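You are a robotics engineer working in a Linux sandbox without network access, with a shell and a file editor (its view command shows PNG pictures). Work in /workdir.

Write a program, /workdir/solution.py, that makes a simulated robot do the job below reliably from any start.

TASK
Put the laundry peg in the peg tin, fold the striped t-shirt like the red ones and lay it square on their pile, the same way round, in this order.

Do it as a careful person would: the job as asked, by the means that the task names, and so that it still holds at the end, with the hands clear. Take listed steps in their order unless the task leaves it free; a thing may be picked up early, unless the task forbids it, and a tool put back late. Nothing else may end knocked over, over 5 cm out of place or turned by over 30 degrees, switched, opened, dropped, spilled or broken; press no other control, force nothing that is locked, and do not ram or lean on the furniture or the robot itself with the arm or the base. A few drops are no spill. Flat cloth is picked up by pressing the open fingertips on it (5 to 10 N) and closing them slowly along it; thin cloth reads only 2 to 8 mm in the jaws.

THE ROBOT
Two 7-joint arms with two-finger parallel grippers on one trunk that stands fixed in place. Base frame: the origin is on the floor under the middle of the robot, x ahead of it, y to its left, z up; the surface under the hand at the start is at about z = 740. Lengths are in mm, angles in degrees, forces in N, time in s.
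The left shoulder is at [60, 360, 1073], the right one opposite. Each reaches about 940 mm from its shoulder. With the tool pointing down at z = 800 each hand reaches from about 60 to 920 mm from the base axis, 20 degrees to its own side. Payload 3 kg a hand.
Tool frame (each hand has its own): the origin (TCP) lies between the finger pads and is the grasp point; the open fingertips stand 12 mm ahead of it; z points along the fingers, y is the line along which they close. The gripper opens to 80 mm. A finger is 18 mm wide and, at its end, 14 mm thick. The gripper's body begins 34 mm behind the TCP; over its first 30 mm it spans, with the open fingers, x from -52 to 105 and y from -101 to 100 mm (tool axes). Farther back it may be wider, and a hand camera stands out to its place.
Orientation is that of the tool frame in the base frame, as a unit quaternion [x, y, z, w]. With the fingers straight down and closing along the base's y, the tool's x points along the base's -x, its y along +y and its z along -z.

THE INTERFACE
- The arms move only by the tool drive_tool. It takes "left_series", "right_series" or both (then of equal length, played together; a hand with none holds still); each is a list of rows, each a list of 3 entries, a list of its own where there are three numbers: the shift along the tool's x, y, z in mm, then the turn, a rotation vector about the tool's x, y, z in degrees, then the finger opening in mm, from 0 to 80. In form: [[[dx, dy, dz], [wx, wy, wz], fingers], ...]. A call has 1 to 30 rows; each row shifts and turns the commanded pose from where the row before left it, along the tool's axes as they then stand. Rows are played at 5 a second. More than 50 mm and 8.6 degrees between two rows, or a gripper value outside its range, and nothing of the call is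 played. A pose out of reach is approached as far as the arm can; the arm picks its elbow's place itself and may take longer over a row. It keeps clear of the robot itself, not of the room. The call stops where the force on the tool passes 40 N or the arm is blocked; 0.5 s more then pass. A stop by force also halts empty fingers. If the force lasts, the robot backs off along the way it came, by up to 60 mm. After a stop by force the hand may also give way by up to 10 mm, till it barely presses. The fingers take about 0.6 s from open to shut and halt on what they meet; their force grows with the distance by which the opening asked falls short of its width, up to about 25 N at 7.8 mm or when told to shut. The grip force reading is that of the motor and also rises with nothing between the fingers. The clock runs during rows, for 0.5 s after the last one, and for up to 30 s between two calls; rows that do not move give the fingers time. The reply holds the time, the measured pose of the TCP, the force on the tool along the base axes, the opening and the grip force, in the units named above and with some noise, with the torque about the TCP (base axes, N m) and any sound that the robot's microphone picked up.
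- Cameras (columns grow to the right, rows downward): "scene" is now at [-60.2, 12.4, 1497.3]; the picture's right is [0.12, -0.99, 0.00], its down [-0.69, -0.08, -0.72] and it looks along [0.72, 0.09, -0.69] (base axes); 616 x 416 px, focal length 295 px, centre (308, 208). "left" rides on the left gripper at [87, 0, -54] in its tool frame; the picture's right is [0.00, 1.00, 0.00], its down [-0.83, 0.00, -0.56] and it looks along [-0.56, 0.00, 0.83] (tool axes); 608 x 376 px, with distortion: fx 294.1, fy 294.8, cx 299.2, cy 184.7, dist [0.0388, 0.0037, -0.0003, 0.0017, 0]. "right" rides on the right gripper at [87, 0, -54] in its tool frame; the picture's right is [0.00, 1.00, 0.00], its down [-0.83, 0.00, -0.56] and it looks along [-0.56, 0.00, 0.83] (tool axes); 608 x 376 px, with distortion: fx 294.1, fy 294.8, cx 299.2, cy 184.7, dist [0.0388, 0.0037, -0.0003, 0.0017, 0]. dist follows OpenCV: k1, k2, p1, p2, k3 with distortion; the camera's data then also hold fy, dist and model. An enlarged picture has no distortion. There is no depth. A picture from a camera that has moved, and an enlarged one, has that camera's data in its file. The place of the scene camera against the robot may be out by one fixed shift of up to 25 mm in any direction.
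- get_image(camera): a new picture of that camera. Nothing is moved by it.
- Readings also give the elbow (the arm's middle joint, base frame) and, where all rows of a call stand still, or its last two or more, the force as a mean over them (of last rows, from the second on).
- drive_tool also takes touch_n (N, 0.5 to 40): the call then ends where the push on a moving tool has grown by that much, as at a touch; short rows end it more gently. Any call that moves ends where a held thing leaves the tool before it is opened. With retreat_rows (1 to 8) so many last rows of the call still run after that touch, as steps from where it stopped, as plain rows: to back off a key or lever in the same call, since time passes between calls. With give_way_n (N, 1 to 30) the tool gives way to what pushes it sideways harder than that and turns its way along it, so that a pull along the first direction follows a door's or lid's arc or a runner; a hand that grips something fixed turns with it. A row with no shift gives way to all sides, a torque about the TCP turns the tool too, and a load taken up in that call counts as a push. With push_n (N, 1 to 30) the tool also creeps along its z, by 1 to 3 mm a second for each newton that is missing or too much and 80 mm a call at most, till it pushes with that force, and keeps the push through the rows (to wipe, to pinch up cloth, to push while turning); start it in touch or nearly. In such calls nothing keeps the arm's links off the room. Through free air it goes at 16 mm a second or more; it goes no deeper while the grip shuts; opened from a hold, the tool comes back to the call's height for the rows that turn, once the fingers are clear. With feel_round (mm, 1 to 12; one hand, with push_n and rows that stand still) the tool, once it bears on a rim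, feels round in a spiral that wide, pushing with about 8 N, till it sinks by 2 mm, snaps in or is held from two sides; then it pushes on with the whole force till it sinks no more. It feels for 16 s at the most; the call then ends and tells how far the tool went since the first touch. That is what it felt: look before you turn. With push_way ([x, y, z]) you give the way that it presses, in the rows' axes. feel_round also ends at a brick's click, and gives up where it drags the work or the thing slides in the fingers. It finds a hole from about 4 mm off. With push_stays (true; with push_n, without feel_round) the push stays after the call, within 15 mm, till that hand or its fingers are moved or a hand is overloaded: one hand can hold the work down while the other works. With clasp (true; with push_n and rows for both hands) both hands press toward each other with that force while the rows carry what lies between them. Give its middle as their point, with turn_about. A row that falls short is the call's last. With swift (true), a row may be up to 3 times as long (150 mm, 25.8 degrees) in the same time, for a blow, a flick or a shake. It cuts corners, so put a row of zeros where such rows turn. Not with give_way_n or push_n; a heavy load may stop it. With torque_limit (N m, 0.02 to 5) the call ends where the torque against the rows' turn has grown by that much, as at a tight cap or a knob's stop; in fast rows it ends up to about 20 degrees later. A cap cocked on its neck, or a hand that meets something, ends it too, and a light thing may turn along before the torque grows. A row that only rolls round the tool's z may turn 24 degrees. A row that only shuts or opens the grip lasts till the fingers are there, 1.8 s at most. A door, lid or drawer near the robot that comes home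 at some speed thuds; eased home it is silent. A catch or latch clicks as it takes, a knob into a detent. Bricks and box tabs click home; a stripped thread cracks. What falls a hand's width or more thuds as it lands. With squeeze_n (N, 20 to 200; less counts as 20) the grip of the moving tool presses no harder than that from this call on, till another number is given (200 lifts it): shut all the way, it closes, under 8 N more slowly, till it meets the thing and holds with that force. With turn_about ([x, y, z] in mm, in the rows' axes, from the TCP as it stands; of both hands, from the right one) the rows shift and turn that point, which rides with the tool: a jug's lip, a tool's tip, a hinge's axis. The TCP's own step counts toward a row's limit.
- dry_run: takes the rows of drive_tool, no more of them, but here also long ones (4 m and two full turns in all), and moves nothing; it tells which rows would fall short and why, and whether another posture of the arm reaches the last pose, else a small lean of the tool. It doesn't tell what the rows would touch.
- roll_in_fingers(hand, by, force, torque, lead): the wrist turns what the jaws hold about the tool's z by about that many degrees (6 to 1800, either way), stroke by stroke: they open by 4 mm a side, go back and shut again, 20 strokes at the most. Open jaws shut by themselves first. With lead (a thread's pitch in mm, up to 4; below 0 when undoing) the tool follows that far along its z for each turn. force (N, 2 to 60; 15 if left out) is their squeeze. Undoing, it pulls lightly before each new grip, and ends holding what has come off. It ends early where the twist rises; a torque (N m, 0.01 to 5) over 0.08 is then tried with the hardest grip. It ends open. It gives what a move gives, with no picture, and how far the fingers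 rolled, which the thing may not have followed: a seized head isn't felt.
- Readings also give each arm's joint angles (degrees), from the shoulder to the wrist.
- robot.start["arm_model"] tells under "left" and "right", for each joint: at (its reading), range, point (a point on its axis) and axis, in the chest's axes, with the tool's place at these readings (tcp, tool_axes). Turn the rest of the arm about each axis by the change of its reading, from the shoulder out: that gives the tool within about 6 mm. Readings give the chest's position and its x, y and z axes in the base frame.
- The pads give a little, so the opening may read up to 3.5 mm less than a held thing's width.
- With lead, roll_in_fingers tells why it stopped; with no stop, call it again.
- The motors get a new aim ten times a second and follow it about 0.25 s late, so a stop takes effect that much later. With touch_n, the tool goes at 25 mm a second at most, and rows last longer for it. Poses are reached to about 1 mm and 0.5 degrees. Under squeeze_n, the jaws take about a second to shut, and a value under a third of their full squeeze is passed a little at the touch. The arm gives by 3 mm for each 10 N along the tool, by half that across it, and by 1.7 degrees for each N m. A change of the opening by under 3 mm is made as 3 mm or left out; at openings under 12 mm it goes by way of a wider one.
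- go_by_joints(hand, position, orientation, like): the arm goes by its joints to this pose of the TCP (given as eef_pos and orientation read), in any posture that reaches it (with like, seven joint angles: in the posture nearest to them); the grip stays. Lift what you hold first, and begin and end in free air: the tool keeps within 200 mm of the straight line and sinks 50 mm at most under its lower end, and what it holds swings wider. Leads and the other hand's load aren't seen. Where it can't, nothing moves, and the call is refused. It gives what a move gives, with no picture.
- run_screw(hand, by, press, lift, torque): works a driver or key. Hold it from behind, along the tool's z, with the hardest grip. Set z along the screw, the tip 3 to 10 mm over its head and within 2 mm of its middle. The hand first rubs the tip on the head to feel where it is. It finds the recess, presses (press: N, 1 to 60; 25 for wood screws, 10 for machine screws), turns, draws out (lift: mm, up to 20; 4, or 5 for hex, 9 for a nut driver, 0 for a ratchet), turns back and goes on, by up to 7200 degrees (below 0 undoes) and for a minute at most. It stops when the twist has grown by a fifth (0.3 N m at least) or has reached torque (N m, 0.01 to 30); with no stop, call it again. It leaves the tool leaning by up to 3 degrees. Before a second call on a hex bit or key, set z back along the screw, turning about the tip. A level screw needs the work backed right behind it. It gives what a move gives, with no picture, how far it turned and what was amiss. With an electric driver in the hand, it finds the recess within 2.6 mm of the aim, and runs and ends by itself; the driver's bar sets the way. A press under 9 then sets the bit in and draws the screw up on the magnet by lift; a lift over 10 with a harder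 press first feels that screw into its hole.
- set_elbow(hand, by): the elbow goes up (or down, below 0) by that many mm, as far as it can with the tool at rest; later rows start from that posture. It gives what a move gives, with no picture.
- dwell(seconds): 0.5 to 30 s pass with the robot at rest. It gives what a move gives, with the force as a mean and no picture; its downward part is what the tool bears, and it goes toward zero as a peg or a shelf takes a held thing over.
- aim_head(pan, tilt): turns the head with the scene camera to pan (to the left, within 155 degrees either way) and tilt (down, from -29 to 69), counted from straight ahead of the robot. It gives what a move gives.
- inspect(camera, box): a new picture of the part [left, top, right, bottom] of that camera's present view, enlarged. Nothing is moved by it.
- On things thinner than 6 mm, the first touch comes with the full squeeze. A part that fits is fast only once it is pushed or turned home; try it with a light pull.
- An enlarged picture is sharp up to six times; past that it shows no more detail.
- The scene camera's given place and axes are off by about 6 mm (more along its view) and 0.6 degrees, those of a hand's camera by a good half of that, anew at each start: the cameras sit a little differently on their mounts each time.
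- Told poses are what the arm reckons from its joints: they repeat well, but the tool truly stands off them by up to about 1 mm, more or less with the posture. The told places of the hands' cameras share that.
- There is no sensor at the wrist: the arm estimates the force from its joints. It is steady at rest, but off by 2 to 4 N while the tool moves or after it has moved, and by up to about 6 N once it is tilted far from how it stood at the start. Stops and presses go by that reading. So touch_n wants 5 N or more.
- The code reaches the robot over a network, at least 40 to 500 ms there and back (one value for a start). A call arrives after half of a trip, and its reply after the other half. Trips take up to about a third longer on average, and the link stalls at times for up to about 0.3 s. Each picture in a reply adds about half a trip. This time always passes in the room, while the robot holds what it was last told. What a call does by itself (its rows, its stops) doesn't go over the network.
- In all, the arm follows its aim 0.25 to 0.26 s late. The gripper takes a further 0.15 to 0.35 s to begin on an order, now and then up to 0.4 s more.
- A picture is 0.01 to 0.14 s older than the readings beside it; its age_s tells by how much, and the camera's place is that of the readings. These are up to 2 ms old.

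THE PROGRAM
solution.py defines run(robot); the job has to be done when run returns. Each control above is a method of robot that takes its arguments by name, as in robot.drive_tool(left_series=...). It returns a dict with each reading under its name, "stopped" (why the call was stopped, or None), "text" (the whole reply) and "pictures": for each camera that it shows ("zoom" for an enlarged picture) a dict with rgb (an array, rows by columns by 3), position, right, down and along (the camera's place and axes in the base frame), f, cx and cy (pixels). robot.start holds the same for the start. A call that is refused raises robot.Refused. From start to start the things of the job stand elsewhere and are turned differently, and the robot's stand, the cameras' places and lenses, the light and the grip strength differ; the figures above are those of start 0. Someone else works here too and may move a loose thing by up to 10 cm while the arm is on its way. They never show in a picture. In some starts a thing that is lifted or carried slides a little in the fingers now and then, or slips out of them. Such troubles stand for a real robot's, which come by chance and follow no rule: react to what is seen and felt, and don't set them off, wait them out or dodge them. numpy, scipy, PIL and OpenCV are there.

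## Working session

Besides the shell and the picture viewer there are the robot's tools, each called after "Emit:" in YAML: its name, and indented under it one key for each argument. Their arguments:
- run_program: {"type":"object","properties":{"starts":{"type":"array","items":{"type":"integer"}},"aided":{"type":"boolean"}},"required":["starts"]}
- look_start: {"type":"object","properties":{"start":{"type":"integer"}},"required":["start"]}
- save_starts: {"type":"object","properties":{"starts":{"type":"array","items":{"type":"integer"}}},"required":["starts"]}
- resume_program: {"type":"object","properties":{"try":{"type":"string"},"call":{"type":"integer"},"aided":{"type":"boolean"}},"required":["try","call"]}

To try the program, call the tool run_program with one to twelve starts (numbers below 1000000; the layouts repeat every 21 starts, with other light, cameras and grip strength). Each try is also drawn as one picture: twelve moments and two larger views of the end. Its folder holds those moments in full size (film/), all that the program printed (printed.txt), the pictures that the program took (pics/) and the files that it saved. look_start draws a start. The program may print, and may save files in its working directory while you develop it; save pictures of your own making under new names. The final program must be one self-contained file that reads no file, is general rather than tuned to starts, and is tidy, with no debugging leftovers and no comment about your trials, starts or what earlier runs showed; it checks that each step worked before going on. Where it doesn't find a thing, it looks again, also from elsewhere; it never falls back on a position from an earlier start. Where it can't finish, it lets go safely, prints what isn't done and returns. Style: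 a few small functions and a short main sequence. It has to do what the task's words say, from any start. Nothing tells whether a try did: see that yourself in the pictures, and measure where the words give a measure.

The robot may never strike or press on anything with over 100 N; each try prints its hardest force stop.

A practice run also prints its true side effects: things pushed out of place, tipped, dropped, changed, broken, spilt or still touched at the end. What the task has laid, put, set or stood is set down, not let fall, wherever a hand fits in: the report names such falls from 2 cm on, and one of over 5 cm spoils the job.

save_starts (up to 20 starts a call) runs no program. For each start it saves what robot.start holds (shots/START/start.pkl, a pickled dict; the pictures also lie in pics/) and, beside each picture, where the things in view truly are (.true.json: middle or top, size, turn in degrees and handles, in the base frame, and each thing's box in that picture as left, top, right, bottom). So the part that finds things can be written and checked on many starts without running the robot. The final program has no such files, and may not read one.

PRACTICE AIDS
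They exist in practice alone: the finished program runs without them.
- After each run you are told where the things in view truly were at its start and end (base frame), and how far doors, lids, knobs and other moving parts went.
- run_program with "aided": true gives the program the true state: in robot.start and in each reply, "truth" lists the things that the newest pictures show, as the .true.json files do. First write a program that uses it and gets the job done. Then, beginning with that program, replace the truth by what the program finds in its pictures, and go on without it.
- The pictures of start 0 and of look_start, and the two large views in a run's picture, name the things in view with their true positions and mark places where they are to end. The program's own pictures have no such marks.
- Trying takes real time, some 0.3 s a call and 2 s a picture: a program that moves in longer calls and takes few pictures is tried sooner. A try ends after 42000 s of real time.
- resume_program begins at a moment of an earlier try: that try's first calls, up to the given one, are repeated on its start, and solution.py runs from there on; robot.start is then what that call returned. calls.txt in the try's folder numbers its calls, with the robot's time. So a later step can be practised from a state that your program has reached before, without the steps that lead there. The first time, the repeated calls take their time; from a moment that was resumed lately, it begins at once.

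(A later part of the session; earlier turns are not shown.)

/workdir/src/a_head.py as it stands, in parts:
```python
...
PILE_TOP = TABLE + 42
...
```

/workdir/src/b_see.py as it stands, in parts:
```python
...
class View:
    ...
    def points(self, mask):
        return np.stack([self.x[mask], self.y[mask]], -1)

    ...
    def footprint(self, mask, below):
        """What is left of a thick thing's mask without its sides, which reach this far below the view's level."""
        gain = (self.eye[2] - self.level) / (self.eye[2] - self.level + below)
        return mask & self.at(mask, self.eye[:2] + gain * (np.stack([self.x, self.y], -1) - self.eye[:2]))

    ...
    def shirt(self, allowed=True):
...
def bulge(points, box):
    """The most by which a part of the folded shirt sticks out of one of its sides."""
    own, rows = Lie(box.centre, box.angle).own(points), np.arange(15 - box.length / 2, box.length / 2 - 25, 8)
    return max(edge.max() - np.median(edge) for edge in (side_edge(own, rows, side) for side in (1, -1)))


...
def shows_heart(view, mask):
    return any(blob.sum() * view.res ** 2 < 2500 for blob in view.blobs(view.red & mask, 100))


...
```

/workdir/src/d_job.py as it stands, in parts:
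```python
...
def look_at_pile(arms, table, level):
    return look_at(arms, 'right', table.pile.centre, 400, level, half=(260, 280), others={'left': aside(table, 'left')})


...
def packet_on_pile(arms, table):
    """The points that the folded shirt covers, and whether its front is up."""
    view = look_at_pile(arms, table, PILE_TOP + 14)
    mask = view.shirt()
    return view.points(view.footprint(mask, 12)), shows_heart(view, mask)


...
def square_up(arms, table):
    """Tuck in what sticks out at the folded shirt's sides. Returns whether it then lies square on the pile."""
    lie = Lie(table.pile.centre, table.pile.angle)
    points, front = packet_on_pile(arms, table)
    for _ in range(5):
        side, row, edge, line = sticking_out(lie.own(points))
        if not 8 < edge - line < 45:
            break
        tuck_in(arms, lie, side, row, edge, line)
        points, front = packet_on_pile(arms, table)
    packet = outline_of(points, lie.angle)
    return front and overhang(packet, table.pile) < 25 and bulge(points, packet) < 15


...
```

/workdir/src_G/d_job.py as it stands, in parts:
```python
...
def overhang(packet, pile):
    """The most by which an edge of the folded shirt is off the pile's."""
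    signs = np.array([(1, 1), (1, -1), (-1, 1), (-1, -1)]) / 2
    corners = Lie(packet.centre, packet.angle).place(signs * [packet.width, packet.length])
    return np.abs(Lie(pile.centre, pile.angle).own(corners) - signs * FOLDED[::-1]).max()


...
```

```bash
cd /workdir && cat src/c_move.py; cat dev/x.py; cat dev/build.sh
```

```text
# ---------------------------------------------------------------- moving

Aim = namedtuple('Aim', 'place turn opening', defaults=[None])


def shoulder(hand):
    return np.array([60.0, 360.0 * SIDE[hand], 1073.0])


def outward(hand, place):
    return heading(np.asarray(place)[:2] - shoulder(hand)[:2])


def tilt(lean, toward):
    return Rotation.from_rotvec(lean * np.append(way(toward - 90), 0), degrees=True)


def upright(yaw, lean=0.0, toward=0.0):
    """Fingers down and closing across the heading yaw, then leant with their tips toward another heading."""
    return tilt(lean, toward) * Rotation.from_euler('z', yaw, degrees=True) * Rotation.from_quat([0, 1, 0, 0])


def stretch(hand, aim):
    """How far the wrist is from the shoulder; the arm is straight at about 715."""
    fingers = aim.turn.apply([0, 0, 1])
    d = aim.place - 207 * fingers - shoulder(hand)
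    return np.hypot(d @ fingers, np.linalg.norm(d - (d @ fingers) * fingers) - 88)


def first_in_reach(hand, aims, limit):
    aims = list(aims)
    return next((a for a in aims if stretch(hand, a) < limit), None) or min(aims, key=lambda a: stretch(hand, a))


def in_air(hand, place, yaw, opening=None, most=75):
    """The hand at this place, leaning outward no more than the reach asks for."""
    place = np.array(place, float)
    return first_in_reach(hand, (Aim(place, upright(yaw, lean, outward(hand, place)), opening)
                                 for lean in range(0, most + 1, 3)), 690)


def on_table(hand, spot, yaw):
    """The hand with both fingertips level on the table: it turns off the yaw asked if leaning isn't enough."""
    place, out = np.append(spot, TABLE + TIPS), outward(hand, spot)
    yaws = [out + np.clip(wrap(yaw - out), -limit, limit) for limit in range(180, -1, -10)]
    return first_in_reach(hand, (Aim(place, upright(yaw, lean, yaw + np.clip(wrap(out - yaw), -10, 10)))
                                 for yaw in yaws for lean in range(0, 21, 2)), 704)


def leaning_out(hand, place, turn, least=0.0, opening=None):
    """The hand at this place and turned like this, then leant outward as far as the reach asks for."""
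    return first_in_reach(hand, (Aim(place, tilt(lean, outward(hand, place)) * turn, opening)
                                 for lean in np.arange(least, 76, 2)), 702)


def side_by_side(places):
    """Both hands close together, the right one farther out, leaning so that their wrists keep clear of each other."""
    left, right = places['left'], places['right']
    axis, duck, dodge = heading(right - left), np.clip((left[2] - 830) / 5, 0, 15), np.clip((left[1] + 40) / 130, 0, 1)
    near = leaning_out('left', left, upright(axis - 30, 20, axis - 30), duck)
    far = [Aim(right, upright(axis, lean, axis)) for lean in range(-20, 0, 2)] + [leaning_out('right', right, upright(axis))]
    return {'right': first_in_reach('right', far, 702),
            'left': near._replace(turn=tilt(-20 * dodge, 90) * tilt(5 * dodge, 0) * near.turn)}


def along_crease(far, places, lean=0.0, opening=None):
    """Both hands square to the crease between them and leaning about it, with their cameras outward."""
    axis = heading(places[far] - places[OTHER[far]])
    turns = {far: upright(axis + 180), OTHER[far]: upright(axis, 20, axis)}
    return {hand: leaning_out(hand, place, tilt(lean, axis - 90) * turns[hand], 0, opening) for hand, place in places.items()}


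def farthest_x(hand, y, radius):
    return shoulder(hand)[0] + np.sqrt(radius ** 2 - (y - shoulder(hand)[1]) ** 2)


def raised(aim, by, opening=None):
    return Aim(aim.place + [0, 0, by], aim.turn, opening)


def looking_at(hand, spot, height, yaw=0.0):
    """The hand with its camera this high over the table and looking down at the spot."""
    def aim(lean):
        turn = upright(yaw, -lean, yaw)
        ray = turn.apply([-0.40, 0, 0.92])
        return Aim(np.append(spot, TABLE) + ray * height / ray[2] - turn.apply(CAMERA), turn, 80)
    return first_in_reach(hand, map(aim, np.arange(min(15, (height - 170) / 20), -31, -3)), 690)


def between(start, end, step):
    """The aims of the hands, row by row, on their straight way from start to end."""
    shift = {hand: end[hand].place - start[hand].place for hand in end}
    turn = {hand: (start[hand].turn.inv() * end[hand].turn).as_rotvec(degrees=True) for hand in end}
    swing = 17.0 if step > 50 else 8.4
    count = int(max(max(np.linalg.norm(shift[hand]) / step, np.linalg.norm(turn[hand]) / swing) for hand in end)) + 1
    return [{hand: Aim(start[hand].place + share * shift[hand],
                       start[hand].turn * Rotation.from_rotvec(share * turn[hand], degrees=True), end[hand].opening)
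             for hand in end} for share in np.arange(1, count + 1) / count]


class Arms:
    def __init__(self, robot):
        self.robot, self.readings = robot, dict(robot.start)
        self.opening = {hand: 80.0 for hand in SIDE}
        self.camera = robot.start['pictures']['scene']
        self.newest = 'left'           # the hand that pinched last

    def call(self, control, **arguments):
        reply = getattr(self.robot, control)(**arguments)
        self.readings.update(reply)
        return reply

    def now(self, hand):
        return Aim(np.array(self.readings[hand + '_eef_pos']), Rotation.from_quat(self.readings[hand + '_orientation']))

    def width(self, hand):
        return self.readings[hand + '_width']

    def holds(self, hand):
        return self.opening[hand] == 0 and self.width(hand) > 0.9 and self.readings[hand + '_grasp_force'] > 1.2

    def late(self, needed=0):
        return self.readings['time_s'] + needed > PATIENCE

    def holding(self):
        return [hand for hand in SIDE if self.holds(hand)]

    def play(self, stations, **options):
        """One call that takes the hands to these stations, a row for each. Returns why it was stopped, if it was."""
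        series = {}
        for hand in stations[0]:
            aims = [self.now(hand)] + [station[hand] for station in stations]
            series[hand + '_series'] = [[at.turn.inv().apply(to.place - at.place).tolist(),
                                         (at.turn.inv() * to.turn).as_rotvec(degrees=True).tolist(), to.opening]
                                        for at, to in zip(aims, aims[1:])]
        return self.call('drive_tool', **series, **options)['stopped']

    def move(self, paths, step=47.0, rest=0, **options):
        """Take the hands together through their aims. Returns whether a touch that was asked for ended it."""
        paths = {hand: [path] if isinstance(path, Aim) else path for hand, path in paths.items()}
        todo = [{hand: self.now(hand) for hand in paths}]
        for leg in range(max(map(len, paths.values())) + rest):
            aims = {hand: path[min(leg, len(path) - 1)] for hand, path in paths.items()}
            self.opening.update({hand: float(aim.opening) for hand, aim in aims.items() if aim.opening is not None})
            todo += between(todo[-1], {hand: aim._replace(opening=self.opening[hand]) for hand, aim in aims.items()}, step)
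        if step > 50:
            options['swift'] = True
        del todo[0]
        while todo:
            stopped = self.play((between({h: self.now(h) for h in paths}, todo[0], step) + todo[1:])[:30], **options)
            if stopped and 'touch_n' in options and 'asked' in stopped:
                return True
            if stopped:
                raise (Slip if 'held thing left' in stopped else Trouble)(stopped)
            gaps = [sum(np.linalg.norm(aims[h].place - self.now(h).place) for h in paths) for aims in todo[:30]]
            cut_short = len(paths) > 1 and 'push_n' not in options and gaps[-1] > 14      # one arm waited for the other
            del todo[:np.argmin(gaps) + 1 if cut_short else 30]
        return False

    def travel(self, paths):
        """A brisk move through free air."""
        self.move(paths, step=95.0, rest=1)

    def carry(self, paths, **options):
        """A move that checks that every hand that was shut still holds something afterwards."""
        touched = self.move(paths, **options)
        if any(self.opening[hand] == 0 and not self.holds(hand) for hand in paths):
            raise Slip('it slipped out of the fingers')
        return touched

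    def pinch(self, aims, opening, height, inward=None):
        """Press the open fingertips on cloth that is this high at most, and shut them along it.

        At an edge, the finger that is farther inward stays where it is. A hand that misses tries once more.
        """
        inward = {hand: np.append(inward[hand] if inward else (0, 0), 0) for hand in aims}
        for approach in ((65, 65, 25, 0), (20, 20, 0)):
            self.move({hand: [raised(aim, height + z, opening) for z in approach] for hand, aim in aims.items()}, step=95)
            paths = {hand: [self.now(hand)] * (3 + int(height / 2.6)) for hand in aims}
            self.move({hand: path + [Aim(path[0].place + opening / 2 * inward[hand], path[0].turn, 0)]
                       for hand, path in paths.items()}, push_n=7)
            if not all(map(self.holds, aims)):
                self.call('dwell', seconds=0.5)
            self.newest = list(aims)[-1]
            aims = {hand: aim._replace(place=aim.place + 4 * inward[hand]) for hand, aim in aims.items() if not self.holds(hand)}
            opening += 10
            if not aims:
                return
        raise Slip('the fingers took no cloth')

    def unwind(self, hand, aim):
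        """Go there with the elbow up again, if it has drifted to where it gets in the other arm's way."""
        if np.abs(self.readings[hand + '_joint angles'][2:5:2]).max() > 25:
            try:
                self.call('go_by_joints', hand=hand, position=aim.place.tolist(), orientation=aim.turn.as_quat().tolist(),
                          like=[-26, -35, 0, 150, 0, 60, -26])
            except self.robot.Refused:
                pass

    def picture(self, camera):
        return self.call('get_image', camera=camera)['pictures'][camera]

    def turn_head(self, pan, tilt):
        self.call('aim_head', pan=pan, tilt=tilt)
        self.camera = self.picture('scene')

    def scene(self, corners):
        """The scene camera's enlarged picture of the room between these points."""
        col, row = project(self.camera, corners)
        rows, cols = self.camera['rgb'].shape[:2]
        box = np.clip([col.min(), row.min(), col.max(), row.max()], 0, [cols, rows] * 2)
        return self.call('inspect', camera='scene', box=box.astype(int).tolist())['pictures']['zoom']



import os, time
_N = int(os.getcwd().split('start')[-1].split('_')[0]) if 'start' in os.getcwd() else 0
REAL = 9300
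def snap(arms, corners, name):
    cv2.imwrite(f"v{_S['n']:02d}z_{name}{_S['calls']}.png", arms.scene(corners)['rgb'][..., ::-1])
_carry = Arms.carry
def _peeking(self, paths, **options):
    r = _carry(self, paths, **options)
    if _S.get('where') in ('carry_to_pile', 'fold_in_half'):
        p = self.now('right').place
        snap(self, [p + [0, y, z] for y in (-180, 330) for z in (-300, 60)], 'peek')
    return r
Arms.carry = _peeking
_fold_in_half = fold_in_half
def fold_in_half(*a):
    global REAL
    REAL = max(REAL, min(12600, time.time() - _T0 + 4200))
    return _fold_in_half(*a)
def reds():
    return [(np.round(t['centre'][:2]).astype(int).tolist(), int(wrap(t['yaw'] + 90, 180))) for t in _S['truth'] or [] if t['name'].startswith('folded')]
_look_at_pile = look_at_pile
def look_at_pile(*a):
    r = _look_at_pile(*a); log('reds', str(reds())); return r
_fold_and_stack = fold_and_stack
def fold_and_stack(arms, table):
    _fold_and_stack(arms, table)
    print('JOB DONE at', _S['t'], np.round(np.hstack(table.home)), reds())
    packet_on_pile(arms, table)
#!/bin/bash
# usage: build.sh [final | extra.py]
cd /workdir
if [ "$1" = final ]; then cat src/[a-z]_*.py > solution.py; else cat src/[a-z]_*.py dev/names.py $1 dev/wrap.py > solution.py; fi
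python3 -m py_compile solution.py
```

```bash
cd /workdir && sed -n 318,385p src/d_job.py; cat dev/t_sq.py; cat dev/t_end.py; cat dev/wrap.py
```

```text
            else:
                hang = hang_taut(arms, table)
                if hangs_by_one_side(hang):
                    return hang, changes
                change_grip(arms, table, hang)
        except Slip:
            free_empty_hands(arms)
        changes += 1
    raise Trouble('the shirt does not come to lie flat')


def free_empty_hands(arms):
    empty = [hand for hand in SIDE if not arms.holds(hand)]
    if empty:
        rise(arms, empty, 70)


# ---------------------------------------------------------------- folding

def in_turn(*aims):
    return {hand: [both[hand] for both in aims] for hand in aims[0]}


def fold_over(arms, creases, reaches, heights, pose):
    """Carry the held edge over the crease and let go.

    For each hand: a point of the crease, the way on from it, and the height of the cloth on which the edge lands.
    pose gives the hands' aims for their places, in the air or once the edge is down.
    """
    def aims(ahead, up, beyond=0, lift=0, opening=None):
        places = {hand: np.append(creases[hand] + ahead * reach + (beyond - 0.8 * heights[hand] * (up == 0)) * unit(reach),
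                                  TABLE + TIPS + heights[hand] + up * np.linalg.norm(reach) + lift)
                  for hand, reach in reaches.items()}
        return {hand: aim._replace(opening=opening) for hand, aim in pose(places, up == 0).items()}
    gap = 17 + max(map(arms.width, SIDE))
    arms.carry(in_turn(aims(-1, 0.03), aims(-0.6, 0.52), aims(0, 0.8), aims(0.55, 0.55), aims(1, 0, 0, 4)), step=35)
    arms.move(in_turn(*[aims(1, 0, 0, 0, gap)] * 3, aims(1, 0, 26), aims(1, 0, 34, 100)), step=35)


def fold_side(arms, lie, grips, side):
    """Fold the near (-1) or far (1) side, held at these (u, v), onto the shirt. The far sleeve lands on the near one."""
    inward, turn = -side * lie.axes[0], lie.angle - 90
    creases = {'left': CREASE, 'right': CREASE - 7 * (side > 0)}          # the hem end spreads when it is carried

    def pose(places, down):
        return {hand: Aim(place, upright(facing(hand) + turn, -14, heading(inward))) if down
                else in_air(hand, place, facing(hand) + turn, most=20) for hand, place in places.items()}
    fold_over(arms, {hand: lie.place([side * creases[hand], v]) for hand, (_, v) in grips.items()},
              {hand: (u - creases[hand]) * inward for hand, (u, _) in grips.items()},
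              {'left': 27 if side > 0 else 14, 'right': 14}, pose)


JAW = 40.0                         # the opening for taking an edge


def lay_across(arms, table, hang, exact):
    """Lay the shirt down toward the robot and fold the side that is held back over it."""
    u = {hand: GRIPS[part][0] if exact else np.clip(abs(hang.grips[hand][0]), 120, CORNERS[part][0] - 20)
         for hand, part in PARTS.items()}
    run = np.sqrt((span_of(arms) - 14) ** 2 - (u['left'] - u['right']) ** 2)
    grips = {'left': (u['left'], GRIPS['hem'][1] + run), 'right': (u['right'], GRIPS['hem'][1])}
    y = table.free_middle(-44) - LENGTH / 2
    far = min(farthest_x(hand, y + v, 895) for hand, (_, v) in grips.items())
    x = min(table.edge + CREASE + 20, 652, far - 240,
            farthest_x('left', y + GRIPS['sleeve'][1], 832) - GRIPS['sleeve'][0] - JAW / 2)
    lie, paths = Lie((x, y), 90), {}
    for hand, (u, v) in grips.items():
        end = np.append(lie.place([6 - u, v]), TABLE + TIPS + 20)
import sys,glob,re; sys.path.insert(0,'/workdir/dev')
from t_one import *
def view(f):
    pic,a,k,truth=pickle.load(open(f,'rb')); return View(pic,*a,**k),truth
for d in sorted(glob.glob(sys.argv[1])):
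    txt=open(d+'/log.txt').read()
    for f in sorted(glob.glob(d+'/*packet_on_pile.pkl'))[:int(sys.argv[2])]:
        v,t=view(f); m=v.shirt(); P=v.points(v.footprint(m,12))
        r=sorted([x for x in t if x['name'].startswith('folded')],key=lambda x:-x['centre'][2])[0]
        pile=Box(np.array(r['centre'][:2]),229,189,wrap(r['yaw']+90,180)); p=outline_of(P,pile.angle)
        print(d[5:],f.split('/')[-1][:3],'heart',shows_heart(v,m),'size %.0f %.0f over %.0f bulge %.0f'%(p.length,p.width,overhang(p,pile),bulge(P,p)),np.round(sticking_out(Lie(pile.centre,pile.angle).own(P))))
import sys,glob,pickle,numpy as np,cv2
sys.path.insert(0,'/workdir/dev'); from mont import mont
G={}; exec(''.join(open(f'/workdir/src/{n}.py').read() for n in ('a_head','b_see','c_move','d_job')),G); globals().update(G)
def end(f, level=800, R=160, res=0.8):
    pic,a,k,truth=pickle.load(open(f,'rb'))
    reds=sorted([t for t in truth or [] if t['name'].startswith('folded')],key=lambda t:-t['centre'][2])
    if reds: c,ang=np.array(reds[0]['centre'][:2]),wrap(reds[0]['yaw']+90,180)
    else: c,ang=(np.array(a[0])+a[1])/2,0
    L=Lie(c,ang); v,u=np.meshgrid(np.arange(R,-R,-res),np.arange(-R,R,res),indexing='ij')
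    P=L.place(np.stack([u,v],-1)); col,row=project(pic,np.dstack([P,np.full(u.shape,level)]))
    im=cv2.remap(pic['rgb'],col.astype(np.float32),row.astype(np.float32),cv2.INTER_CUBIC)[...,::-1].copy()
    px=lambda u,v:(int((u+R)/res),int((R-v)/res))
    for g,colr in((0,(0,255,255)),(25,(0,0,255))):
        for su in(-1,1):
            for sv in(-1,1): cv2.drawMarker(im,px(su*(94.5+g),sv*(114.5+g)),colr,cv2.MARKER_CROSS,14,1)
    for t in truth or []:
        if t['name'].startswith('striped'):
            cv2.circle(im,px(*L.own(t['neck'][:2])),3,(0,255,0),-1)
    return im
if __name__=='__main__':
    k=int(sys.argv[2]); fs=[sorted(glob.glob(d+'/*packet_on_pile.pkl'))[k] for d in sorted(glob.glob(sys.argv[1])) if glob.glob(d+'/*packet_on_pile.pkl')]
    mont([end(f) for f in fs],'/workdir/pics/end.png',4,400,400,[f.split('/')[1][4:]+' '+f.split('/')[2][:3] for f in fs])


# ================= development logging =================
import os, time, pickle, functools, traceback
_LOG = open('log.txt', 'w'); _T0 = time.time(); _S = {'n': 0, 'calls': 0, 't': 0.0, 'truth': None, 'depth': 0}
START = int(os.getcwd().split('start')[-1].split('_')[0]) if 'start' in os.getcwd() else 0
class TimeUp(BaseException): pass
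def _f(x):
    if isinstance(x, (Arms, Table, View)): return '.'
    if isinstance(x, Hang): return f'Hang(span {x.span:.0f} mis {x.misfit:.2f} {x.ends.round().astype(int).tolist()} depth {x.depth:.0f} front {x.front})'
    if isinstance(x, Lie): return f'Lie({_f(x.origin)},{x.angle:.1f})'
    if isinstance(x, Aim): return f'Aim({_f(x.place)})'
    if isinstance(x, np.ndarray): return str(np.round(x.astype(float), 1).tolist()) if x.size < 9 else '[..]'
    if isinstance(x, (float, np.floating)): return f'{x:.2f}'
    if isinstance(x, (tuple, list)): return '(' + ','.join(map(_f, x)) + ')'
    if isinstance(x, dict): return '{' + ','.join(f'{str(k)[0]}:{_f(v)}' for k, v in x.items()) + '}'
    return str(x)
def log(*a): print('  ' * _S['depth'] + ' '.join(map(_f, a)), file=_LOG, flush=True)
_call = Arms.call
def _logged_call(self, control, **kw):
    if _S['t'] > globals().get('LIMIT', 1e9) or time.time() - _T0 > globals().get('REAL', 1e9): raise TimeUp()
    r = _call(self, control, **kw); _S['calls'] += 1; _S['t'] = r.get('time_s', _S['t'])
    if control in ('get_image', 'inspect'):
        _S['truth'] = r.get('truth'); _S['pic'] = next(iter(r['pictures'].values()))
        for t in r.get('truth') or []:
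            if t['name'].startswith('striped'): log('  truth', t['centre'], t.get('own_corners'), 'neck', t.get('neck'), 'open', t.get('lies_open'), 'top', t.get('top_z'), {k + ' ': v for k, v in t.items() if k not in ('name', 'centre', 'own_corners', 'neck', 'lies_open', 'top_z', 'box')})
    else:
        hs = [h for h in SIDE if h + '_series' in kw]
        log(f"#{_S['calls']} t{r['time_s']} r{time.time() - _T0:.0f}", *[k for k in kw if 'series' not in k], *[f"{h[0].upper()}{np.round(r[h + '_eef_pos']).astype(int).tolist()} F{np.round(r[h + '_contact_force']).astype(int).tolist()} w{r[h + '_width']} g{r[h + '_grasp_force']:.0f} q{np.round(r[h + '_joint angles']).astype(int).tolist()}".replace(', ', ',') for h in hs], r['stopped'] or '')
    return r
Arms.call = _logged_call
_move = Arms.move
def _checked_move(self, paths, *a, **k):
    r = _move(self, paths, *a, **k)
    for h, p in paths.items():
        p = p if isinstance(p, Aim) else p[-1]; n = self.now(h)
        d, t = np.linalg.norm(p.place - n.place), np.degrees((p.turn.inv() * n.turn).magnitude())
        if not r and 'push_n' not in k and (d > 8 or t > 5): log('SHORT', h, round(d), round(t), p.place, self.readings.get('text', '').partition('as far as the arm can:')[2].split('\n')[0][:160])
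    return r
Arms.move = _checked_move
_vinit = View.__init__
def _logged_view(self, picture, *a, **k):
    _S['n'] += 1; self.n = _S['n']; name = f"v{_S['n']:02d}_{_S.get('where', '')}"; self.name = name
    pickle.dump((picture, a, k, _S['truth']), open(name + '.pkl', 'wb')); log('  view', name)
    _vinit(self, picture, *a, **k)
    cv2.imwrite(name + '.png', self.rgb[::-1, ::-1, ::-1])
View.__init__ = _logged_view
def _traced(name, where=True):
    fn = globals()[name]
    @functools.wraps(fn)
    def g(*a, **k):
        old = _S.get('where', '')
        if where: log('>', name, *a); _S['where'] = name; _S['depth'] += 1
        try: r = fn(*a, **k)
        except Trouble as e: log('! ', name, e); raise
        finally:
            if where: _S['depth'] -= 1; _S['where'] = old
        if r is not None: log('<', name, r)
        return r
    globals()[name] = g
for _n in TRACE_STEPS.split():
    if _n in globals(): _traced(_n)
for _n in TRACE_VALUES.split():
    if _n in globals(): _traced(_n, False)
_run = run
def run(robot):
    try: (globals().get('dev_run') or _run)(robot)
    except TimeUp: log('TIME UP'); print('TIME UP')
    except Exception: log(traceback.format_exc()); print(traceback.format_exc()[-600:])
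    print('sim time', _S['t'])
```

```bash
cd /workdir && python3 - <<'E'
p='src/d_job.py'; s=open(p).read()
s=s.replace('''    """The points that the folded shirt covers, and whether its front is up."""
    view = look_at_pile(arms, table, PILE_TOP + 14)
    mask = view.shirt()
    return view.points(view.footprint(mask, 12)), shows_heart(view, mask)
''','''    """The points that the folded shirt covers."""
    view = look_at_pile(arms, table, PILE_TOP + 14)
    return view.points(view.footprint(view.shirt(), 12))
''')
s=s.replace("    points, front = packet_on_pile(arms, table)\n    for","    points = packet_on_pile(arms, table)\n    for")
s=s.replace("        points, front = packet_on_pile(arms, table)","        points = packet_on_pile(arms, table)")
s=s.replace("return front and overhang(packet, table.pile) < 25 and bulge(points, packet) < 15","return overhang(packet, table.pile) < 26 and bulge(points, packet) < 15")
open(p,'w').write(s)
p='dev/x.py'; s=open(p).read()
s=s.replace("REAL = 9300","REAL = 12000").replace("min(12600,","min(15600,").replace("+ 4200","+ 4800")
open(p,'w').write(s)
E
dev/build.sh dev/x.py; for n in 0 5 8; do timeout 170 python3 dev/fake.py $n 2>&1 | tail -5; done; cat dev/fake.py | head -80
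```

```text
JOB DONE at 278.3 [ 765. -340.  229.  189.   15.] []
sim time 281.9
{'pinch_far_side': (702, 760), 'fold_in_half': (701, 758), 'push_pile': (553, 760)}
JOB DONE at 283.6 [ 790. -535.  229.  189.   33.] []
sim time 287.0
{'fold_side': (686, 759), 'pinch_far_side': (700, 756), 'push_pile': (564, 760)}
JOB DONE at 284.0 [ 782. -579.  229.  189.   33.] []
sim time 287.4
{'fold_side': (686, 759), 'pinch_far_side': (700, 756), 'push_pile': (576, 760)}
"""Kinematic stand-in with painted pictures: catches plain bugs, checks reach and clearance."""
import pickle,sys,json,os,numpy as np,cv2,inspect
from scipy.spatial.transform import Rotation as Rot
N=int(sys.argv[1])
os.makedirs(f'/tmp/f_start{N}',exist_ok=True); os.chdir(f'/tmp/f_start{N}')
G={'__name__':'s'}; exec(compile(open('/workdir/solution.py').read(),'/workdir/solution.py','exec'),G)
Lie,OUT,way=G['Lie'],G['OUTLINE'],G['way']
def inside(P,poly):
    poly=np.array(poly,float); m=np.zeros(P.shape[:-1],bool)
    for a,b in zip(poly,np.roll(poly,1,0)):
        m^=((a[1]>P[...,1])!=(b[1]>P[...,1]))&(P[...,0]<(b[0]-a[0])*(P[...,1]-a[1])/(b[1]-a[1]+1e-9)+a[0])
    return m
def rect(l,w): return [(-w/2,-l/2),(w/2,-l/2),(w/2,l/2),(-w/2,l/2)]
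class Fake:
    class Refused(Exception): pass
    def __init__(s,n):
        s.start=pickle.load(open(f'/workdir/shots/{n}/start.pkl','rb'))
        T=json.load(open(f'/workdir/shots/{n}/pics/000_scene.true.json'))['things']
        s.st=dict(s.start); s.cams=dict(s.start['pictures']); s.count={}
        g=lambda k,d: np.array(([t['centre'][:2] for t in T if t['name'].startswith(k)] or [d])[0],float)
        s.heap=g('striped',0); s.tin=g('peg tin',(740,150)); s.pile=g('folded',(780,s.tin[1]-730)); s.peg=g('laundry',0); s.edge=s.tin[0]-226
        s.pa=[15,-28,33][n%3]; s.covered=False; s.pegheld=None; s.worst={}; s.front=n not in (0,6,13,19)
    def where(s): return [f.function for f in inspect.stack(0)]
    def drive_tool(s,**kw):
        W=[w for w in s.where() if w in G['TRACE_STEPS'].split()]; w=W[0] if W else '-'
        for h in('left','right'):
            rows=kw.get(h+'_series')
            if not rows: continue
            assert len(rows)<=30; n=len(rows)
            p=np.array(s.st[h+'_eef_pos']);R=Rot.from_quat(s.st[h+'_orientation'])
            if 'touch_n' in kw and w=='hang_taut':
                want=510 if s.count.get('hang_taut',0)==0 else 350; yc=s.yc0; p[1]=yc+G['SIDE'][h]*want/2; rows=[]; g=0
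            elif w=='hang_taut': s.yc0=(s.st['left_eef_pos'][1]+s.st['right_eef_pos'][1])/2 if h=='left' else s.yc0
            for d,r,g in rows:
                k=3 if kw.get('swift') else 1
                assert np.linalg.norm(d)<=50*k and np.linalg.norm(r)<=8.6*k and 0<=g<=80,(d,r,g)
                p=p+R.apply(d);R=R*Rot.from_rotvec(r,degrees=True)
                Q=p+R.apply([[x,y,-34] for x,y in((-30,100),(30,100),(-30,-100),(30,-100),(-52,0),(105,45),(105,-45))]); low=Q[Q[:,0]>s.edge-5,2].min(initial=9999)
                a=s.worst.setdefault(w,[0,9999]); a[0]=max(a[0],G['stretch'](h,G['Aim'](p,R))); a[1]=min(a[1],low)
            if 'push_n' in kw: p[2]=757 if w!='slide' else 788; s.st[h+'_contact_force']=[0,0,kw['push_n']]
            if w=='slide' and 'push_n' in kw: s.pile=p[:2].copy(); s.pa=G['heading'](-R.apply([1,0,0]))
            if w=='carry_to_pile': s.covered=True
            if 'pick_peg' in W and g==0: s.pegheld=h
            if s.pegheld==h: s.peg=p[:2].copy()
            if s.pegheld==h and g>0: s.pegheld=None
            s.st[h+'_eef_pos']=p.round(1).tolist();s.st[h+'_orientation']=R.as_quat().tolist();s.st[h+'_width']=max(g,3);s.st[h+'_grasp_force']=25*(g==0)
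        if w=='hang_taut' and 'touch_n' not in kw: s.yc0=(s.st['left_eef_pos'][1]+s.st['right_eef_pos'][1])/2
        s.st['time_s']=round(s.st['time_s']+n*0.2+0.7,1); s.st['pictures']={}
        return dict(s.st)
    def paint(s,c):
        H,Wd=c['rgb'].shape[:2]; u,v=np.meshgrid((np.arange(Wd)-c['cx'])/c['f'],(np.arange(H)-c['cy'])/c['f'])
        d=u[...,None]*c['right']+v[...,None]*c['down']+np.array(c['along']); o=np.array(c['position'])
        at=lambda z:(o+d*((z-o[2])/np.minimum(d[...,2:],-1e-3)))[...,:2]
        im=np.zeros((H,Wd,3),np.uint8); im[:]=(110,75,60); P=at(740)
        im[(P[...,0]>s.edge)&(P[...,0]<1300)&(P[...,1]<s.tin[1]+290)&(P[...,1]>s.tin[1]-1100)]=(170,148,70)
        im[inside(Lie(s.tin,0).own(at(773)),rect(125,85))]=(30,70,110)
        O=Lie(s.pile,s.pa).own(at(776)); im[inside(O,rect(229,189))]=(150,70,66); im[(np.abs(np.hypot(O[...,0],O[...,1]-110)-55)<5)&(O[...,1]<108)]=(110,50,46)
        if not s.pegheld: im[inside(Lie(s.peg,20).own(at(752)),rect(80,14))]=(200,172,118)
        W=s.where(); w=[x for x in W if x in G['TRACE_STEPS'].split()]; w=w[0] if w else '-'; k=s.count[w]=s.count.get(w,0)+1
        def cloth(Q,poly,heart=False,yoke=325):
            m=inside(Q,poly); im[m]=(170,170,165); im[m&(Q[...,1]%24<9)&(Q[...,1]<yoke)]=(80,84,100)
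            if heart: im[np.hypot(Q[...,0]-50,Q[...,1]-280)<13]=(190,80,75)
        L,R=(np.array(s.st[h+'_eef_pos']) for h in('left','right')); yc=s.tin[1]-330; c_=1; P=at(745)
        flat=lambda x:Lie((s.edge+x,yc-220*c_),90*c_+3)
        sl='left' if c_>0 else 'right'
        def origami(S,span,ends,heart):
            h=G['Hang'].__new__(G['Hang']); h.span=span
            for side in (1,-1):
                Q=h.own(np.array(ends,float),S.reshape(-1,2),side).reshape(S.shape); Q[S[...,1]<0]=9999; cloth(Q,OUT,heart)
        diag=[(-140,390),(140,20)][::c_]; sideh=[(170,350),(137,18)][::c_]
        if w=='take_far_corner':
            A=L if s.st['left_width']<10 else R; sg=np.sign(A[1]-yc); l=420
            cloth(Lie(A[:2],-90*sg).own(P),[(0,0),(70,l-70),(0,l),(-70,l-70)],yoke=999)
        elif w=='hang_taut':
            X=o+d*((L[0]-o[0])/d[...,:1]); s.Ly=L[1]
            origami(np.stack([L[1]-X[...,1],L[2]-X[...,2]],-1),L[1]-R[1],diag if k==1 else sideh,k>2)
        elif w=='regrip': A=L if s.st['left_width']<10 else R; origami(np.stack([s.Ly-12-P[...,1],A[0]+40-P[...,0]],-1),485,diag,False)
        elif w in('packet_on_pile','find_pile','covers_pile'):
            if s.covered: cloth(Lie(s.pile-320*way(s.pa),s.pa).own(at(796)),[(-92,205),(92,205),(92,435),(-92,435)],True)
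        elif w in('fold_sides','lay_on_pile','fold_in_half') and 'look_at_pile' not in W:
```

Emit:
run_program:
  starts: [92,96,89,85,86,88,91,97,99,101,100,90]
  aided: true

```text
start 92: the program ran to its end; ended at 462 s after 207 calls; force stops 0; side effects: none; picture: runs/034_start92/film.png
truly, at the start (base frame, mm): laundry peg middle [830.0, -319.0, 748.0], turned -166.0 degrees; tin top [740.0, 150.0, 744.0], turned 0.0 degrees; striped t-shirt middle [753.0, -155.0, 762.0], its own corners (two of the hem, then the upper outer ends) [[704.0, -182.0, 743.0], [756.0, -149.0, 742.0], [790.0, -214.0, 741.0], [699.0, -44.0, 742.0]], the middle of its top edge [795.0, -116.0, 742.0], 22% lying open; peg tin middle [740.0, 150.0, 757.0], turned 0.0 degrees
truly, at the end (base frame, mm): laundry peg middle [720.0, 148.0, 752.0], turned 0.0 degrees; tin top [738.0, 150.0, 744.0], turned 0.0 degrees; striped t-shirt middle [773.0, -599.0, 796.0], its own corners (two of the hem, then the upper outer ends) [[768.0, -533.0, 785.0], [817.0, -637.0, 789.0], [844.0, -534.0, 800.0], [799.0, -518.0, 783.0]], the middle of its top edge [875.0, -536.0, 768.0], 28% lying open
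JOB DONE at 458.0 [ 769. -606.  229.  189.   33.] [([773, -607], 32), ([769, -607], 30)]
sim time 461.8

start 96: the program ran to its end; ended at 497 s after 224 calls; force stops 0; side effects: yd tee is still touched; picture: runs/034_start96/film.png
truly, at the start (base frame, mm): laundry peg middle [746.0, -308.0, 748.0], turned -165.0 degrees; tin top [740.0, 150.0, 744.0], turned 0.0 degrees; striped t-shirt middle [686.0, -159.0, 762.0], its own corners (two of the hem, then the upper outer ends) [[635.0, -182.0, 743.0], [690.0, -154.0, 742.0], [717.0, -222.0, 741.0], [644.0, -44.0, 742.0]], the middle of its top edge [732.0, -125.0, 742.0], 22% lying open; peg tin middle [740.0, 150.0, 757.0], turned 0.0 degrees; folded red t-shirt middle [829.0, -603.0, 771.0], turned -81.0 degrees; folded red t-shirt middle [829.0, -594.0, 750.0], turned -84.0 degrees
truly, at the end (base frame, mm): laundry peg middle [735.0, 150.0, 752.0], turned 0.0 degrees; tin top [740.0, 150.0, 744.0], turned 0.0 degrees; striped t-shirt middle [610.0, -108.0, 750.0], its own corners (two of the hem, then the upper outer ends) [[641.0, -339.0, 752.0], [573.0, -333.0, 742.0], [589.0, -5.0, 750.0], [678.0, -2.0, 782.0]], the middle of its top edge [608.0, 78.0, 742.0], 45% lying open; peg tin middle [740.0, 150.0, 757.0], turned 0.0 degrees; folded red t-shirt middle [829.0, -594.0, 750.0], turned -84.0 degrees; folded red t-shirt middle [829.0, -603.0, 771.0], turned -81.0 degrees
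shirt: the sides are not folded neatly
TIME UP
sim time 497.2

start 89: the program ran to its end; ended at 778 s after 355 calls; force stops 0; side effects: yd tee is still touched; picture: runs/034_start89/film.png
truly, at the start (base frame, mm): laundry peg middle [833.0, -294.0, 748.0], turned 168.0 degrees; tin top [790.0, 200.0, 744.0], turned 0.0 degrees; striped t-shirt middle [782.0, -70.0, 762.0], its own corners (two of the hem, then the upper outer ends) [[728.0, -84.0, 743.0], [787.0, -65.0, 742.0], [804.0, -136.0, 741.0], [758.0, 51.0, 742.0]], the middle of its top edge [833.0, -43.0, 742.0], 22% lying open; peg tin middle [790.0, 200.0, 757.0], turned 0.0 degrees
truly, at the end (base frame, mm): laundry peg middle [772.0, 200.0, 752.0], turned 180.0 degrees; tin top [790.0, 200.0, 744.0], turned 0.0 degrees; striped t-shirt middle [654.0, -63.0, 746.0], its own corners (two of the hem, then the upper outer ends) [[580.0, -293.0, 755.0], [742.0, -270.0, 742.0], [858.0, -1.0, 741.0], [629.0, 83.0, 745.0]], the middle of its top edge [636.0, 122.0, 742.0], 67% lying open; peg tin middle [790.0, 200.0, 757.0], turned 0.0 degrees; folded red t-shirt middle [787.0, -528.0, 750.0], turned -83.0 degrees; folded red t-shirt middle [787.0, -536.0, 771.0], turned -80.0 degrees
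TIME UP
sim time 777.9

start 85: the program ran to its end; ended at 713 s after 316 calls; force stops 0; side effects: yd tee is still touched; picture: runs/034_start85/film.png
truly, at the start (base frame, mm): laundry peg middle [690.0, -282.0, 748.0], turned -3.0 degrees; tin top [740.0, 250.0, 744.0], turned 0.0 degrees; striped t-shirt middle [721.0, -49.0, 762.0], its own corners (two of the hem, then the upper outer ends) [[670.0, -72.0, 743.0], [725.0, -44.0, 742.0], [752.0, -112.0, 741.0], [679.0, 67.0, 742.0]], the middle of its top edge [767.0, -15.0, 742.0], 22% lying open; peg tin middle [740.0, 250.0, 757.0], turned 0.0 degrees; folded red t-shirt middle [835.0, -435.0, 771.0], turned -78.0 degrees; folded red t-shirt middle [835.0, -425.0, 750.0], turned -80.0 degrees
truly, at the end (base frame, mm): laundry peg middle [740.0, 257.0, 750.0], turned 10.0 degrees; tin top [740.0, 250.0, 744.0], turned 0.0 degrees; striped t-shirt middle [743.0, -83.0, 751.0], its own corners (two of the hem, then the upper outer ends) [[786.0, -335.0, 820.0], [634.0, -124.0, 758.0], [713.0, 94.0, 741.0], [566.0, -110.0, 741.0]], the middle of its top edge [712.0, 73.0, 743.0], 49% lying open; folded red t-shirt middle [835.0, -435.0, 771.0], turned -78.0 degrees; folded red t-shirt middle [835.0, -425.0, 750.0], turned -80.0 degrees; peg tin middle [740.0, 250.0, 757.0], turned 0.0 degrees
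shirt: the sides are not folded neatly
shirt: the sides are not folded neatly
TIME UP
sim time 713.2

start 86: the program ran to its end; ended at 773 s after 366 calls; force stops 1, the hardest at 40 N; side effects: yd tee is still touched; picture: runs/034_start86/film.png
truly, at the start (base frame, mm): laundry peg middle [671.0, -229.0, 748.0], turned -78.0 degrees; tin top [740.0, 250.0, 744.0], turned 0.0 degrees; striped t-shirt middle [708.0, -58.0, 762.0], its own corners (two of the hem, then the upper outer ends) [[653.0, -63.0, 743.0], [714.0, -53.0, 742.0], [720.0, -127.0, 741.0], [704.0, 65.0, 742.0]], the middle of its top edge [763.0, -39.0, 742.0], 22% lying open; peg tin middle [740.0, 250.0, 757.0], turned 0.0 degrees; folded red t-shirt middle [773.0, -421.0, 771.0], turned -74.0 degrees; folded red t-shirt middle [771.0, -413.0, 750.0], turned -77.0 degrees
truly, at the end (base frame, mm): laundry peg middle [723.0, 247.0, 752.0], turned 0.0 degrees; tin top [740.0, 250.0, 744.0], turned 0.0 degrees; striped t-shirt middle [761.0, -79.0, 754.0], its own corners (two of the hem, then the upper outer ends) [[616.0, -264.0, 747.0], [556.0, 16.0, 752.0], [814.0, 168.0, 813.0], [793.0, -261.0, 754.0]], the middle of its top edge [749.0, -35.0, 746.0], 64% lying open; peg tin middle [740.0, 250.0, 757.0], turned 0.0 degrees; folded red t-shirt middle [772.0, -460.0, 771.0], turned -80.0 degrees; folded red t-shirt middle [772.0, -447.0, 750.0], turned -83.0 degrees
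shirt: the sides are not folded neatly
shirt: stopped in row 4 (right hand): the force on the tool passed its limit at 40 N (the readings are from after the stop); the commanded pose is now the measured one
TIME UP
sim time 772.8

start 88: the program ran to its end; ended at 321 s after 173 calls; force stops 0; side effects: none; picture: runs/034_start88/film.png
truly, at the start (base frame, mm): laundry peg middle [663.0, -196.0, 748.0], turned -82.0 degrees; tin top [740.0, 350.0, 744.0], turned 0.0 degrees; striped t-shirt middle [689.0, 44.0, 762.0], its own corners (two of the hem, then the upper outer ends) [[636.0, 29.0, 743.0], [694.0, 49.0, 742.0], [711.0, -22.0, 741.0], [664.0, 165.0, 742.0]], the middle of its top edge [740.0, 72.0, 742.0], 22% lying open; peg tin middle [740.0, 350.0, 757.0], turned 0.0 degrees; folded red t-shirt middle [688.0, -373.0, 771.0], turned -90.0 degrees; folded red t-shirt middle [686.0, -371.0, 750.0], turned -92.0 degrees
truly, at the end (base frame, mm): laundry peg middle [722.0, 346.0, 752.0], turned 0.0 degrees; tin top [740.0, 350.0, 744.0], turned 0.0 degrees; striped t-shirt middle [686.0, -380.0, 796.0], its own corners (two of the hem, then the upper outer ends) [[757.0, -299.0, 789.0], [744.0, -414.0, 783.0], [744.0, -399.0, 793.0], [763.0, -311.0, 791.0]], the middle of its top edge [810.0, -390.0, 776.0], 29% lying open
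JOB DONE at 315.2 [ 686. -375.  229.  189.    0.] [([687, -376], 3), ([687, -375], -3)]
sim time 320.5

start 91: the program ran to its end; ended at 548 s after 219 calls; force stops 0; side effects: yd pile was pushed out of place; yd tee is still touched; picture: runs/034_start91/film.png
truly, at the start (base frame, mm): laundry peg middle [664.0, -202.0, 748.0], turned -179.0 degrees; tin top [740.0, 350.0, 744.0], turned 0.0 degrees; striped t-shirt middle [735.0, 8.0, 762.0], its own corners (two of the hem, then the upper outer ends) [[693.0, -28.0, 743.0], [737.0, 15.0, 742.0], [784.0, -41.0, 741.0], [659.0, 106.0, 741.0]], the middle of its top edge [768.0, 55.0, 742.0], 22% lying open; peg tin middle [740.0, 350.0, 757.0], turned 0.0 degrees; folded red t-shirt middle [741.0, -358.0, 771.0], turned -84.0 degrees; folded red t-shirt middle [741.0, -352.0, 750.0], turned -87.0 degrees
truly, at the end (base frame, mm): laundry peg middle [722.0, 352.0, 752.0], turned 0.0 degrees; tin top [740.0, 350.0, 744.0], turned 0.0 degrees; striped t-shirt middle [697.0, -13.0, 750.0], its own corners (two of the hem, then the upper outer ends) [[734.0, -281.0, 805.0], [555.0, -88.0, 754.0], [686.0, 222.0, 743.0], [542.0, -65.0, 741.0]], the middle of its top edge [672.0, 141.0, 742.0], 53% lying open; folded red t-shirt middle [740.0, -451.0, 771.0], turned -81.0 degrees; folded red t-shirt middle [740.0, -442.0, 750.0], turned -84.0 degrees; peg tin middle [740.0, 350.0, 757.0], turned 0.0 degrees
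shirt: the sides are not folded neatly
TIME UP
sim time 548.2

start 97: the program ran to its end; ended at 600 s after 255 calls; force stops 1, the hardest at 40 N; side effects: none; picture: runs/034_start97/film.png
truly, at the start (base frame, mm): laundry peg middle [761.0, -152.0, 748.0], turned -54.0 degrees; tin top [740.0, 350.0, 744.0], turned 0.0 degrees; striped t-shirt middle [767.0, 53.0, 762.0], its own corners (two of the hem, then the upper outer ends) [[716.0, 30.0, 743.0], [771.0, 58.0, 742.0], [798.0, -10.0, 741.0], [725.0, 169.0, 742.0]], the middle of its top edge [813.0, 87.0, 742.0], 22% lying open; peg tin middle [740.0, 350.0, 757.0], turned 0.0 degrees; folded red t-shirt middle [813.0, -328.0, 771.0], turned -74.0 degrees
truly, at the end (base frame, mm): laundry peg middle [721.0, 351.0, 752.0], turned 180.0 degrees; tin top [740.0, 350.0, 744.0], turned 0.0 degrees; striped t-shirt middle [798.0, -347.0, 797.0], its own corners (two of the hem, then the upper outer ends) [[836.0, -263.0, 789.0], [870.0, -386.0, 792.0], [863.0, -313.0, 806.0], [825.0, -307.0, 795.0]], the middle of its top edge [923.0, -312.0, 782.0], 29% lying open
shirt: stopped in row 3 (right hand): the force on the tool passed its limit at 40 N (the readings are from after the stop); the commanded pose is now the measured one
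JOB DONE at 592.5 [ 807. -333.  229.  189.   16.] [([810, -337], 17), ([809, -327], 14)]
sim time 599.9

start 99: the program ran to its end; ended at 478 s after 207 calls; force stops 0; side effects: yd tee is still touched; picture: runs/034_start99/film.png
truly, at the start (base frame, mm): laundry peg middle [836.0, -243.0, 748.0], turned 15.0 degrees; tin top [740.0, 300.0, 744.0], turned 0.0 degrees; striped t-shirt middle [737.0, -70.0, 762.0], its own corners (two of the hem, then the upper outer ends) [[698.0, -109.0, 743.0], [739.0, -63.0, 742.0], [789.0, -117.0, 741.0], [657.0, 23.0, 742.0]], the middle of its top edge [768.0, -22.0, 742.0], 22% lying open; peg tin middle [740.0, 300.0, 757.0], turned 0.0 degrees; folded red t-shirt middle [798.0, -439.0, 771.0], turned -78.0 degrees; folded red t-shirt middle [797.0, -430.0, 750.0], turned -81.0 degrees
truly, at the end (base frame, mm): laundry peg middle [722.0, 301.0, 752.0], turned 0.0 degrees; tin top [740.0, 300.0, 744.0], turned 0.0 degrees; striped t-shirt middle [666.0, -21.0, 1053.0], its own corners (two of the hem, then the upper outer ends) [[662.0, 166.0, 854.0], [667.0, -135.0, 830.0], [712.0, -177.0, 1102.0], [652.0, 169.0, 1195.0]], the middle of its top edge [619.0, -74.0, 1157.0], 16% lying open
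shirt: the sides are not folded neatly
TIME UP
sim time 478.2

start 101: the program ran to its end; ended at 302 s after 157 calls; force stops 0; side effects: yd tee is still touched; picture: runs/034_start101/film.png
truly, at the start (base frame, mm): laundry peg middle [765.0, -309.0, 748.0], turned 48.0 degrees; tin top [740.0, 250.0, 744.0], turned 0.0 degrees; striped t-shirt middle [777.0, -112.0, 762.0], its own corners (two of the hem, then the upper outer ends) [[726.0, -133.0, 743.0], [782.0, -106.0, 742.0], [807.0, -175.0, 741.0], [738.0, 5.0, 742.0]], the middle of its top edge [825.0, -79.0, 742.0], 22% lying open; peg tin middle [740.0, 250.0, 757.0], turned 0.0 degrees; folded red t-shirt middle [783.0, -502.0, 771.0], turned -118.0 degrees; folded red t-shirt middle [782.0, -494.0, 750.0], turned -121.0 degrees
truly, at the end (base frame, mm): laundry peg middle [722.0, 250.0, 752.0], turned -180.0 degrees; tin top [740.0, 250.0, 744.0], turned 0.0 degrees; striped t-shirt middle [687.0, -95.0, 1147.0], its own corners (two of the hem, then the upper outer ends) [[696.0, 183.0, 1199.0], [651.0, 6.0, 1112.0], [683.0, -335.0, 1194.0], [730.0, -23.0, 964.0]], the middle of its top edge [675.0, -235.0, 1070.0], 22% lying open
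peg: it slipped out of the fingers
peg: the peg is not where it was
peg: the peg is not where it was
peg: the peg is not where it was
peg: the peg is not where it was
shirt: the striped t-shirt is not in view
shirt: the striped t-shirt is not in view
shirt: the striped t-shirt is not in view

             ~~^^^^^^^^^
  File "solution.py", line 853, in hang_taut
    return Hang(View(picture, low, high, x, 2.5, upright=True), arms.now('left').place, span)
  File "solution.py", line 367, in __init__
    self.depth = self.grid[self.seen, 1].max()
                 ~~~~~~~~~~~~~~~~~~~~~~~~~~~^^
    return umr_maximum(a, axis, None, out, keepdims, initial, where)
ValueError: zero-size array to reduction operation maximum which has no identity

sim time 301.9

start 100: the program ran to its end; ended at 501 s after 229 calls; force stops 0; side effects: yd pile was pushed out of place; yd tee is still touched; picture: runs/034_start100/film.png
truly, at the start (base frame, mm): laundry peg middle [616.0, -138.0, 748.0], turned 106.0 degrees; tin top [740.0, 350.0, 744.0], turned 0.0 degrees; striped t-shirt middle [692.0, 26.0, 762.0], its own corners (two of the hem, then the upper outer ends) [[641.0, 3.0, 743.0], [696.0, 32.0, 742.0], [724.0, -35.0, 741.0], [648.0, 142.0, 742.0]], the middle of its top edge [738.0, 61.0, 742.0], 22% lying open; peg tin middle [740.0, 350.0, 757.0], turned 0.0 degrees; folded red t-shirt middle [776.0, -353.0, 771.0], turned -76.0 degrees; folded red t-shirt middle [775.0, -344.0, 750.0], turned -79.0 degrees
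truly, at the end (base frame, mm): laundry peg middle [724.0, 346.0, 752.0], turned -180.0 degrees; tin top [740.0, 350.0, 744.0], turned 0.0 degrees; striped t-shirt middle [663.0, 25.0, 1034.0], its own corners (two of the hem, then the upper outer ends) [[678.0, -186.0, 905.0], [668.0, -190.0, 1208.0], [689.0, 140.0, 1182.0], [641.0, 77.0, 797.0]], the middle of its top edge [679.0, 203.0, 998.0], 13% lying open
shirt: the sides are not folded neatly
TIME UP
sim time 501.3

start 90: the program ran to its end; ended at 559 s after 225 calls; force stops 0; side effects: yd pile was pushed out of place; yd tee is still touched; picture: runs/034_start90/film.png
truly, at the start (base frame, mm): laundry peg middle [717.0, -52.0, 748.0], turned 0.0 degrees; tin top [790.0, 400.0, 744.0], turned 0.0 degrees; striped t-shirt middle [731.0, 33.0, 763.0], its own corners (two of the hem, then the upper outer ends) [[673.0, 31.0, 742.0], [737.0, 36.0, 742.0], [735.0, -38.0, 751.0], [736.0, 157.0, 741.0]], the middle of its top edge [787.0, 46.0, 742.0], 22% lying open; folded red t-shirt middle [754.0, -357.0, 771.0], turned -104.0 degrees; folded red t-shirt middle [752.0, -355.0, 750.0], turned -106.0 degrees; peg tin middle [790.0, 400.0, 757.0], turned 0.0 degrees
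truly, at the end (base frame, mm): laundry peg middle [773.0, 403.0, 752.0], turned 0.0 degrees; tin top [790.0, 400.0, 744.0], turned 0.0 degrees; striped t-shirt middle [837.0, -15.0, 768.0], its own corners (two of the hem, then the upper outer ends) [[891.0, -276.0, 805.0], [785.0, -72.0, 756.0], [897.0, 270.0, 811.0], [640.0, -114.0, 742.0]], the middle of its top edge [742.0, 124.0, 742.0], 55% lying open; peg tin middle [790.0, 400.0, 757.0], turned 0.0 degrees; folded red t-shirt middle [755.0, -453.0, 771.0], turned -80.0 degrees; folded red t-shirt middle [754.0, -444.0, 750.0], turned -83.0 degrees
shirt: the sides are not folded neatly
TIME UP
sim time 558.8
```

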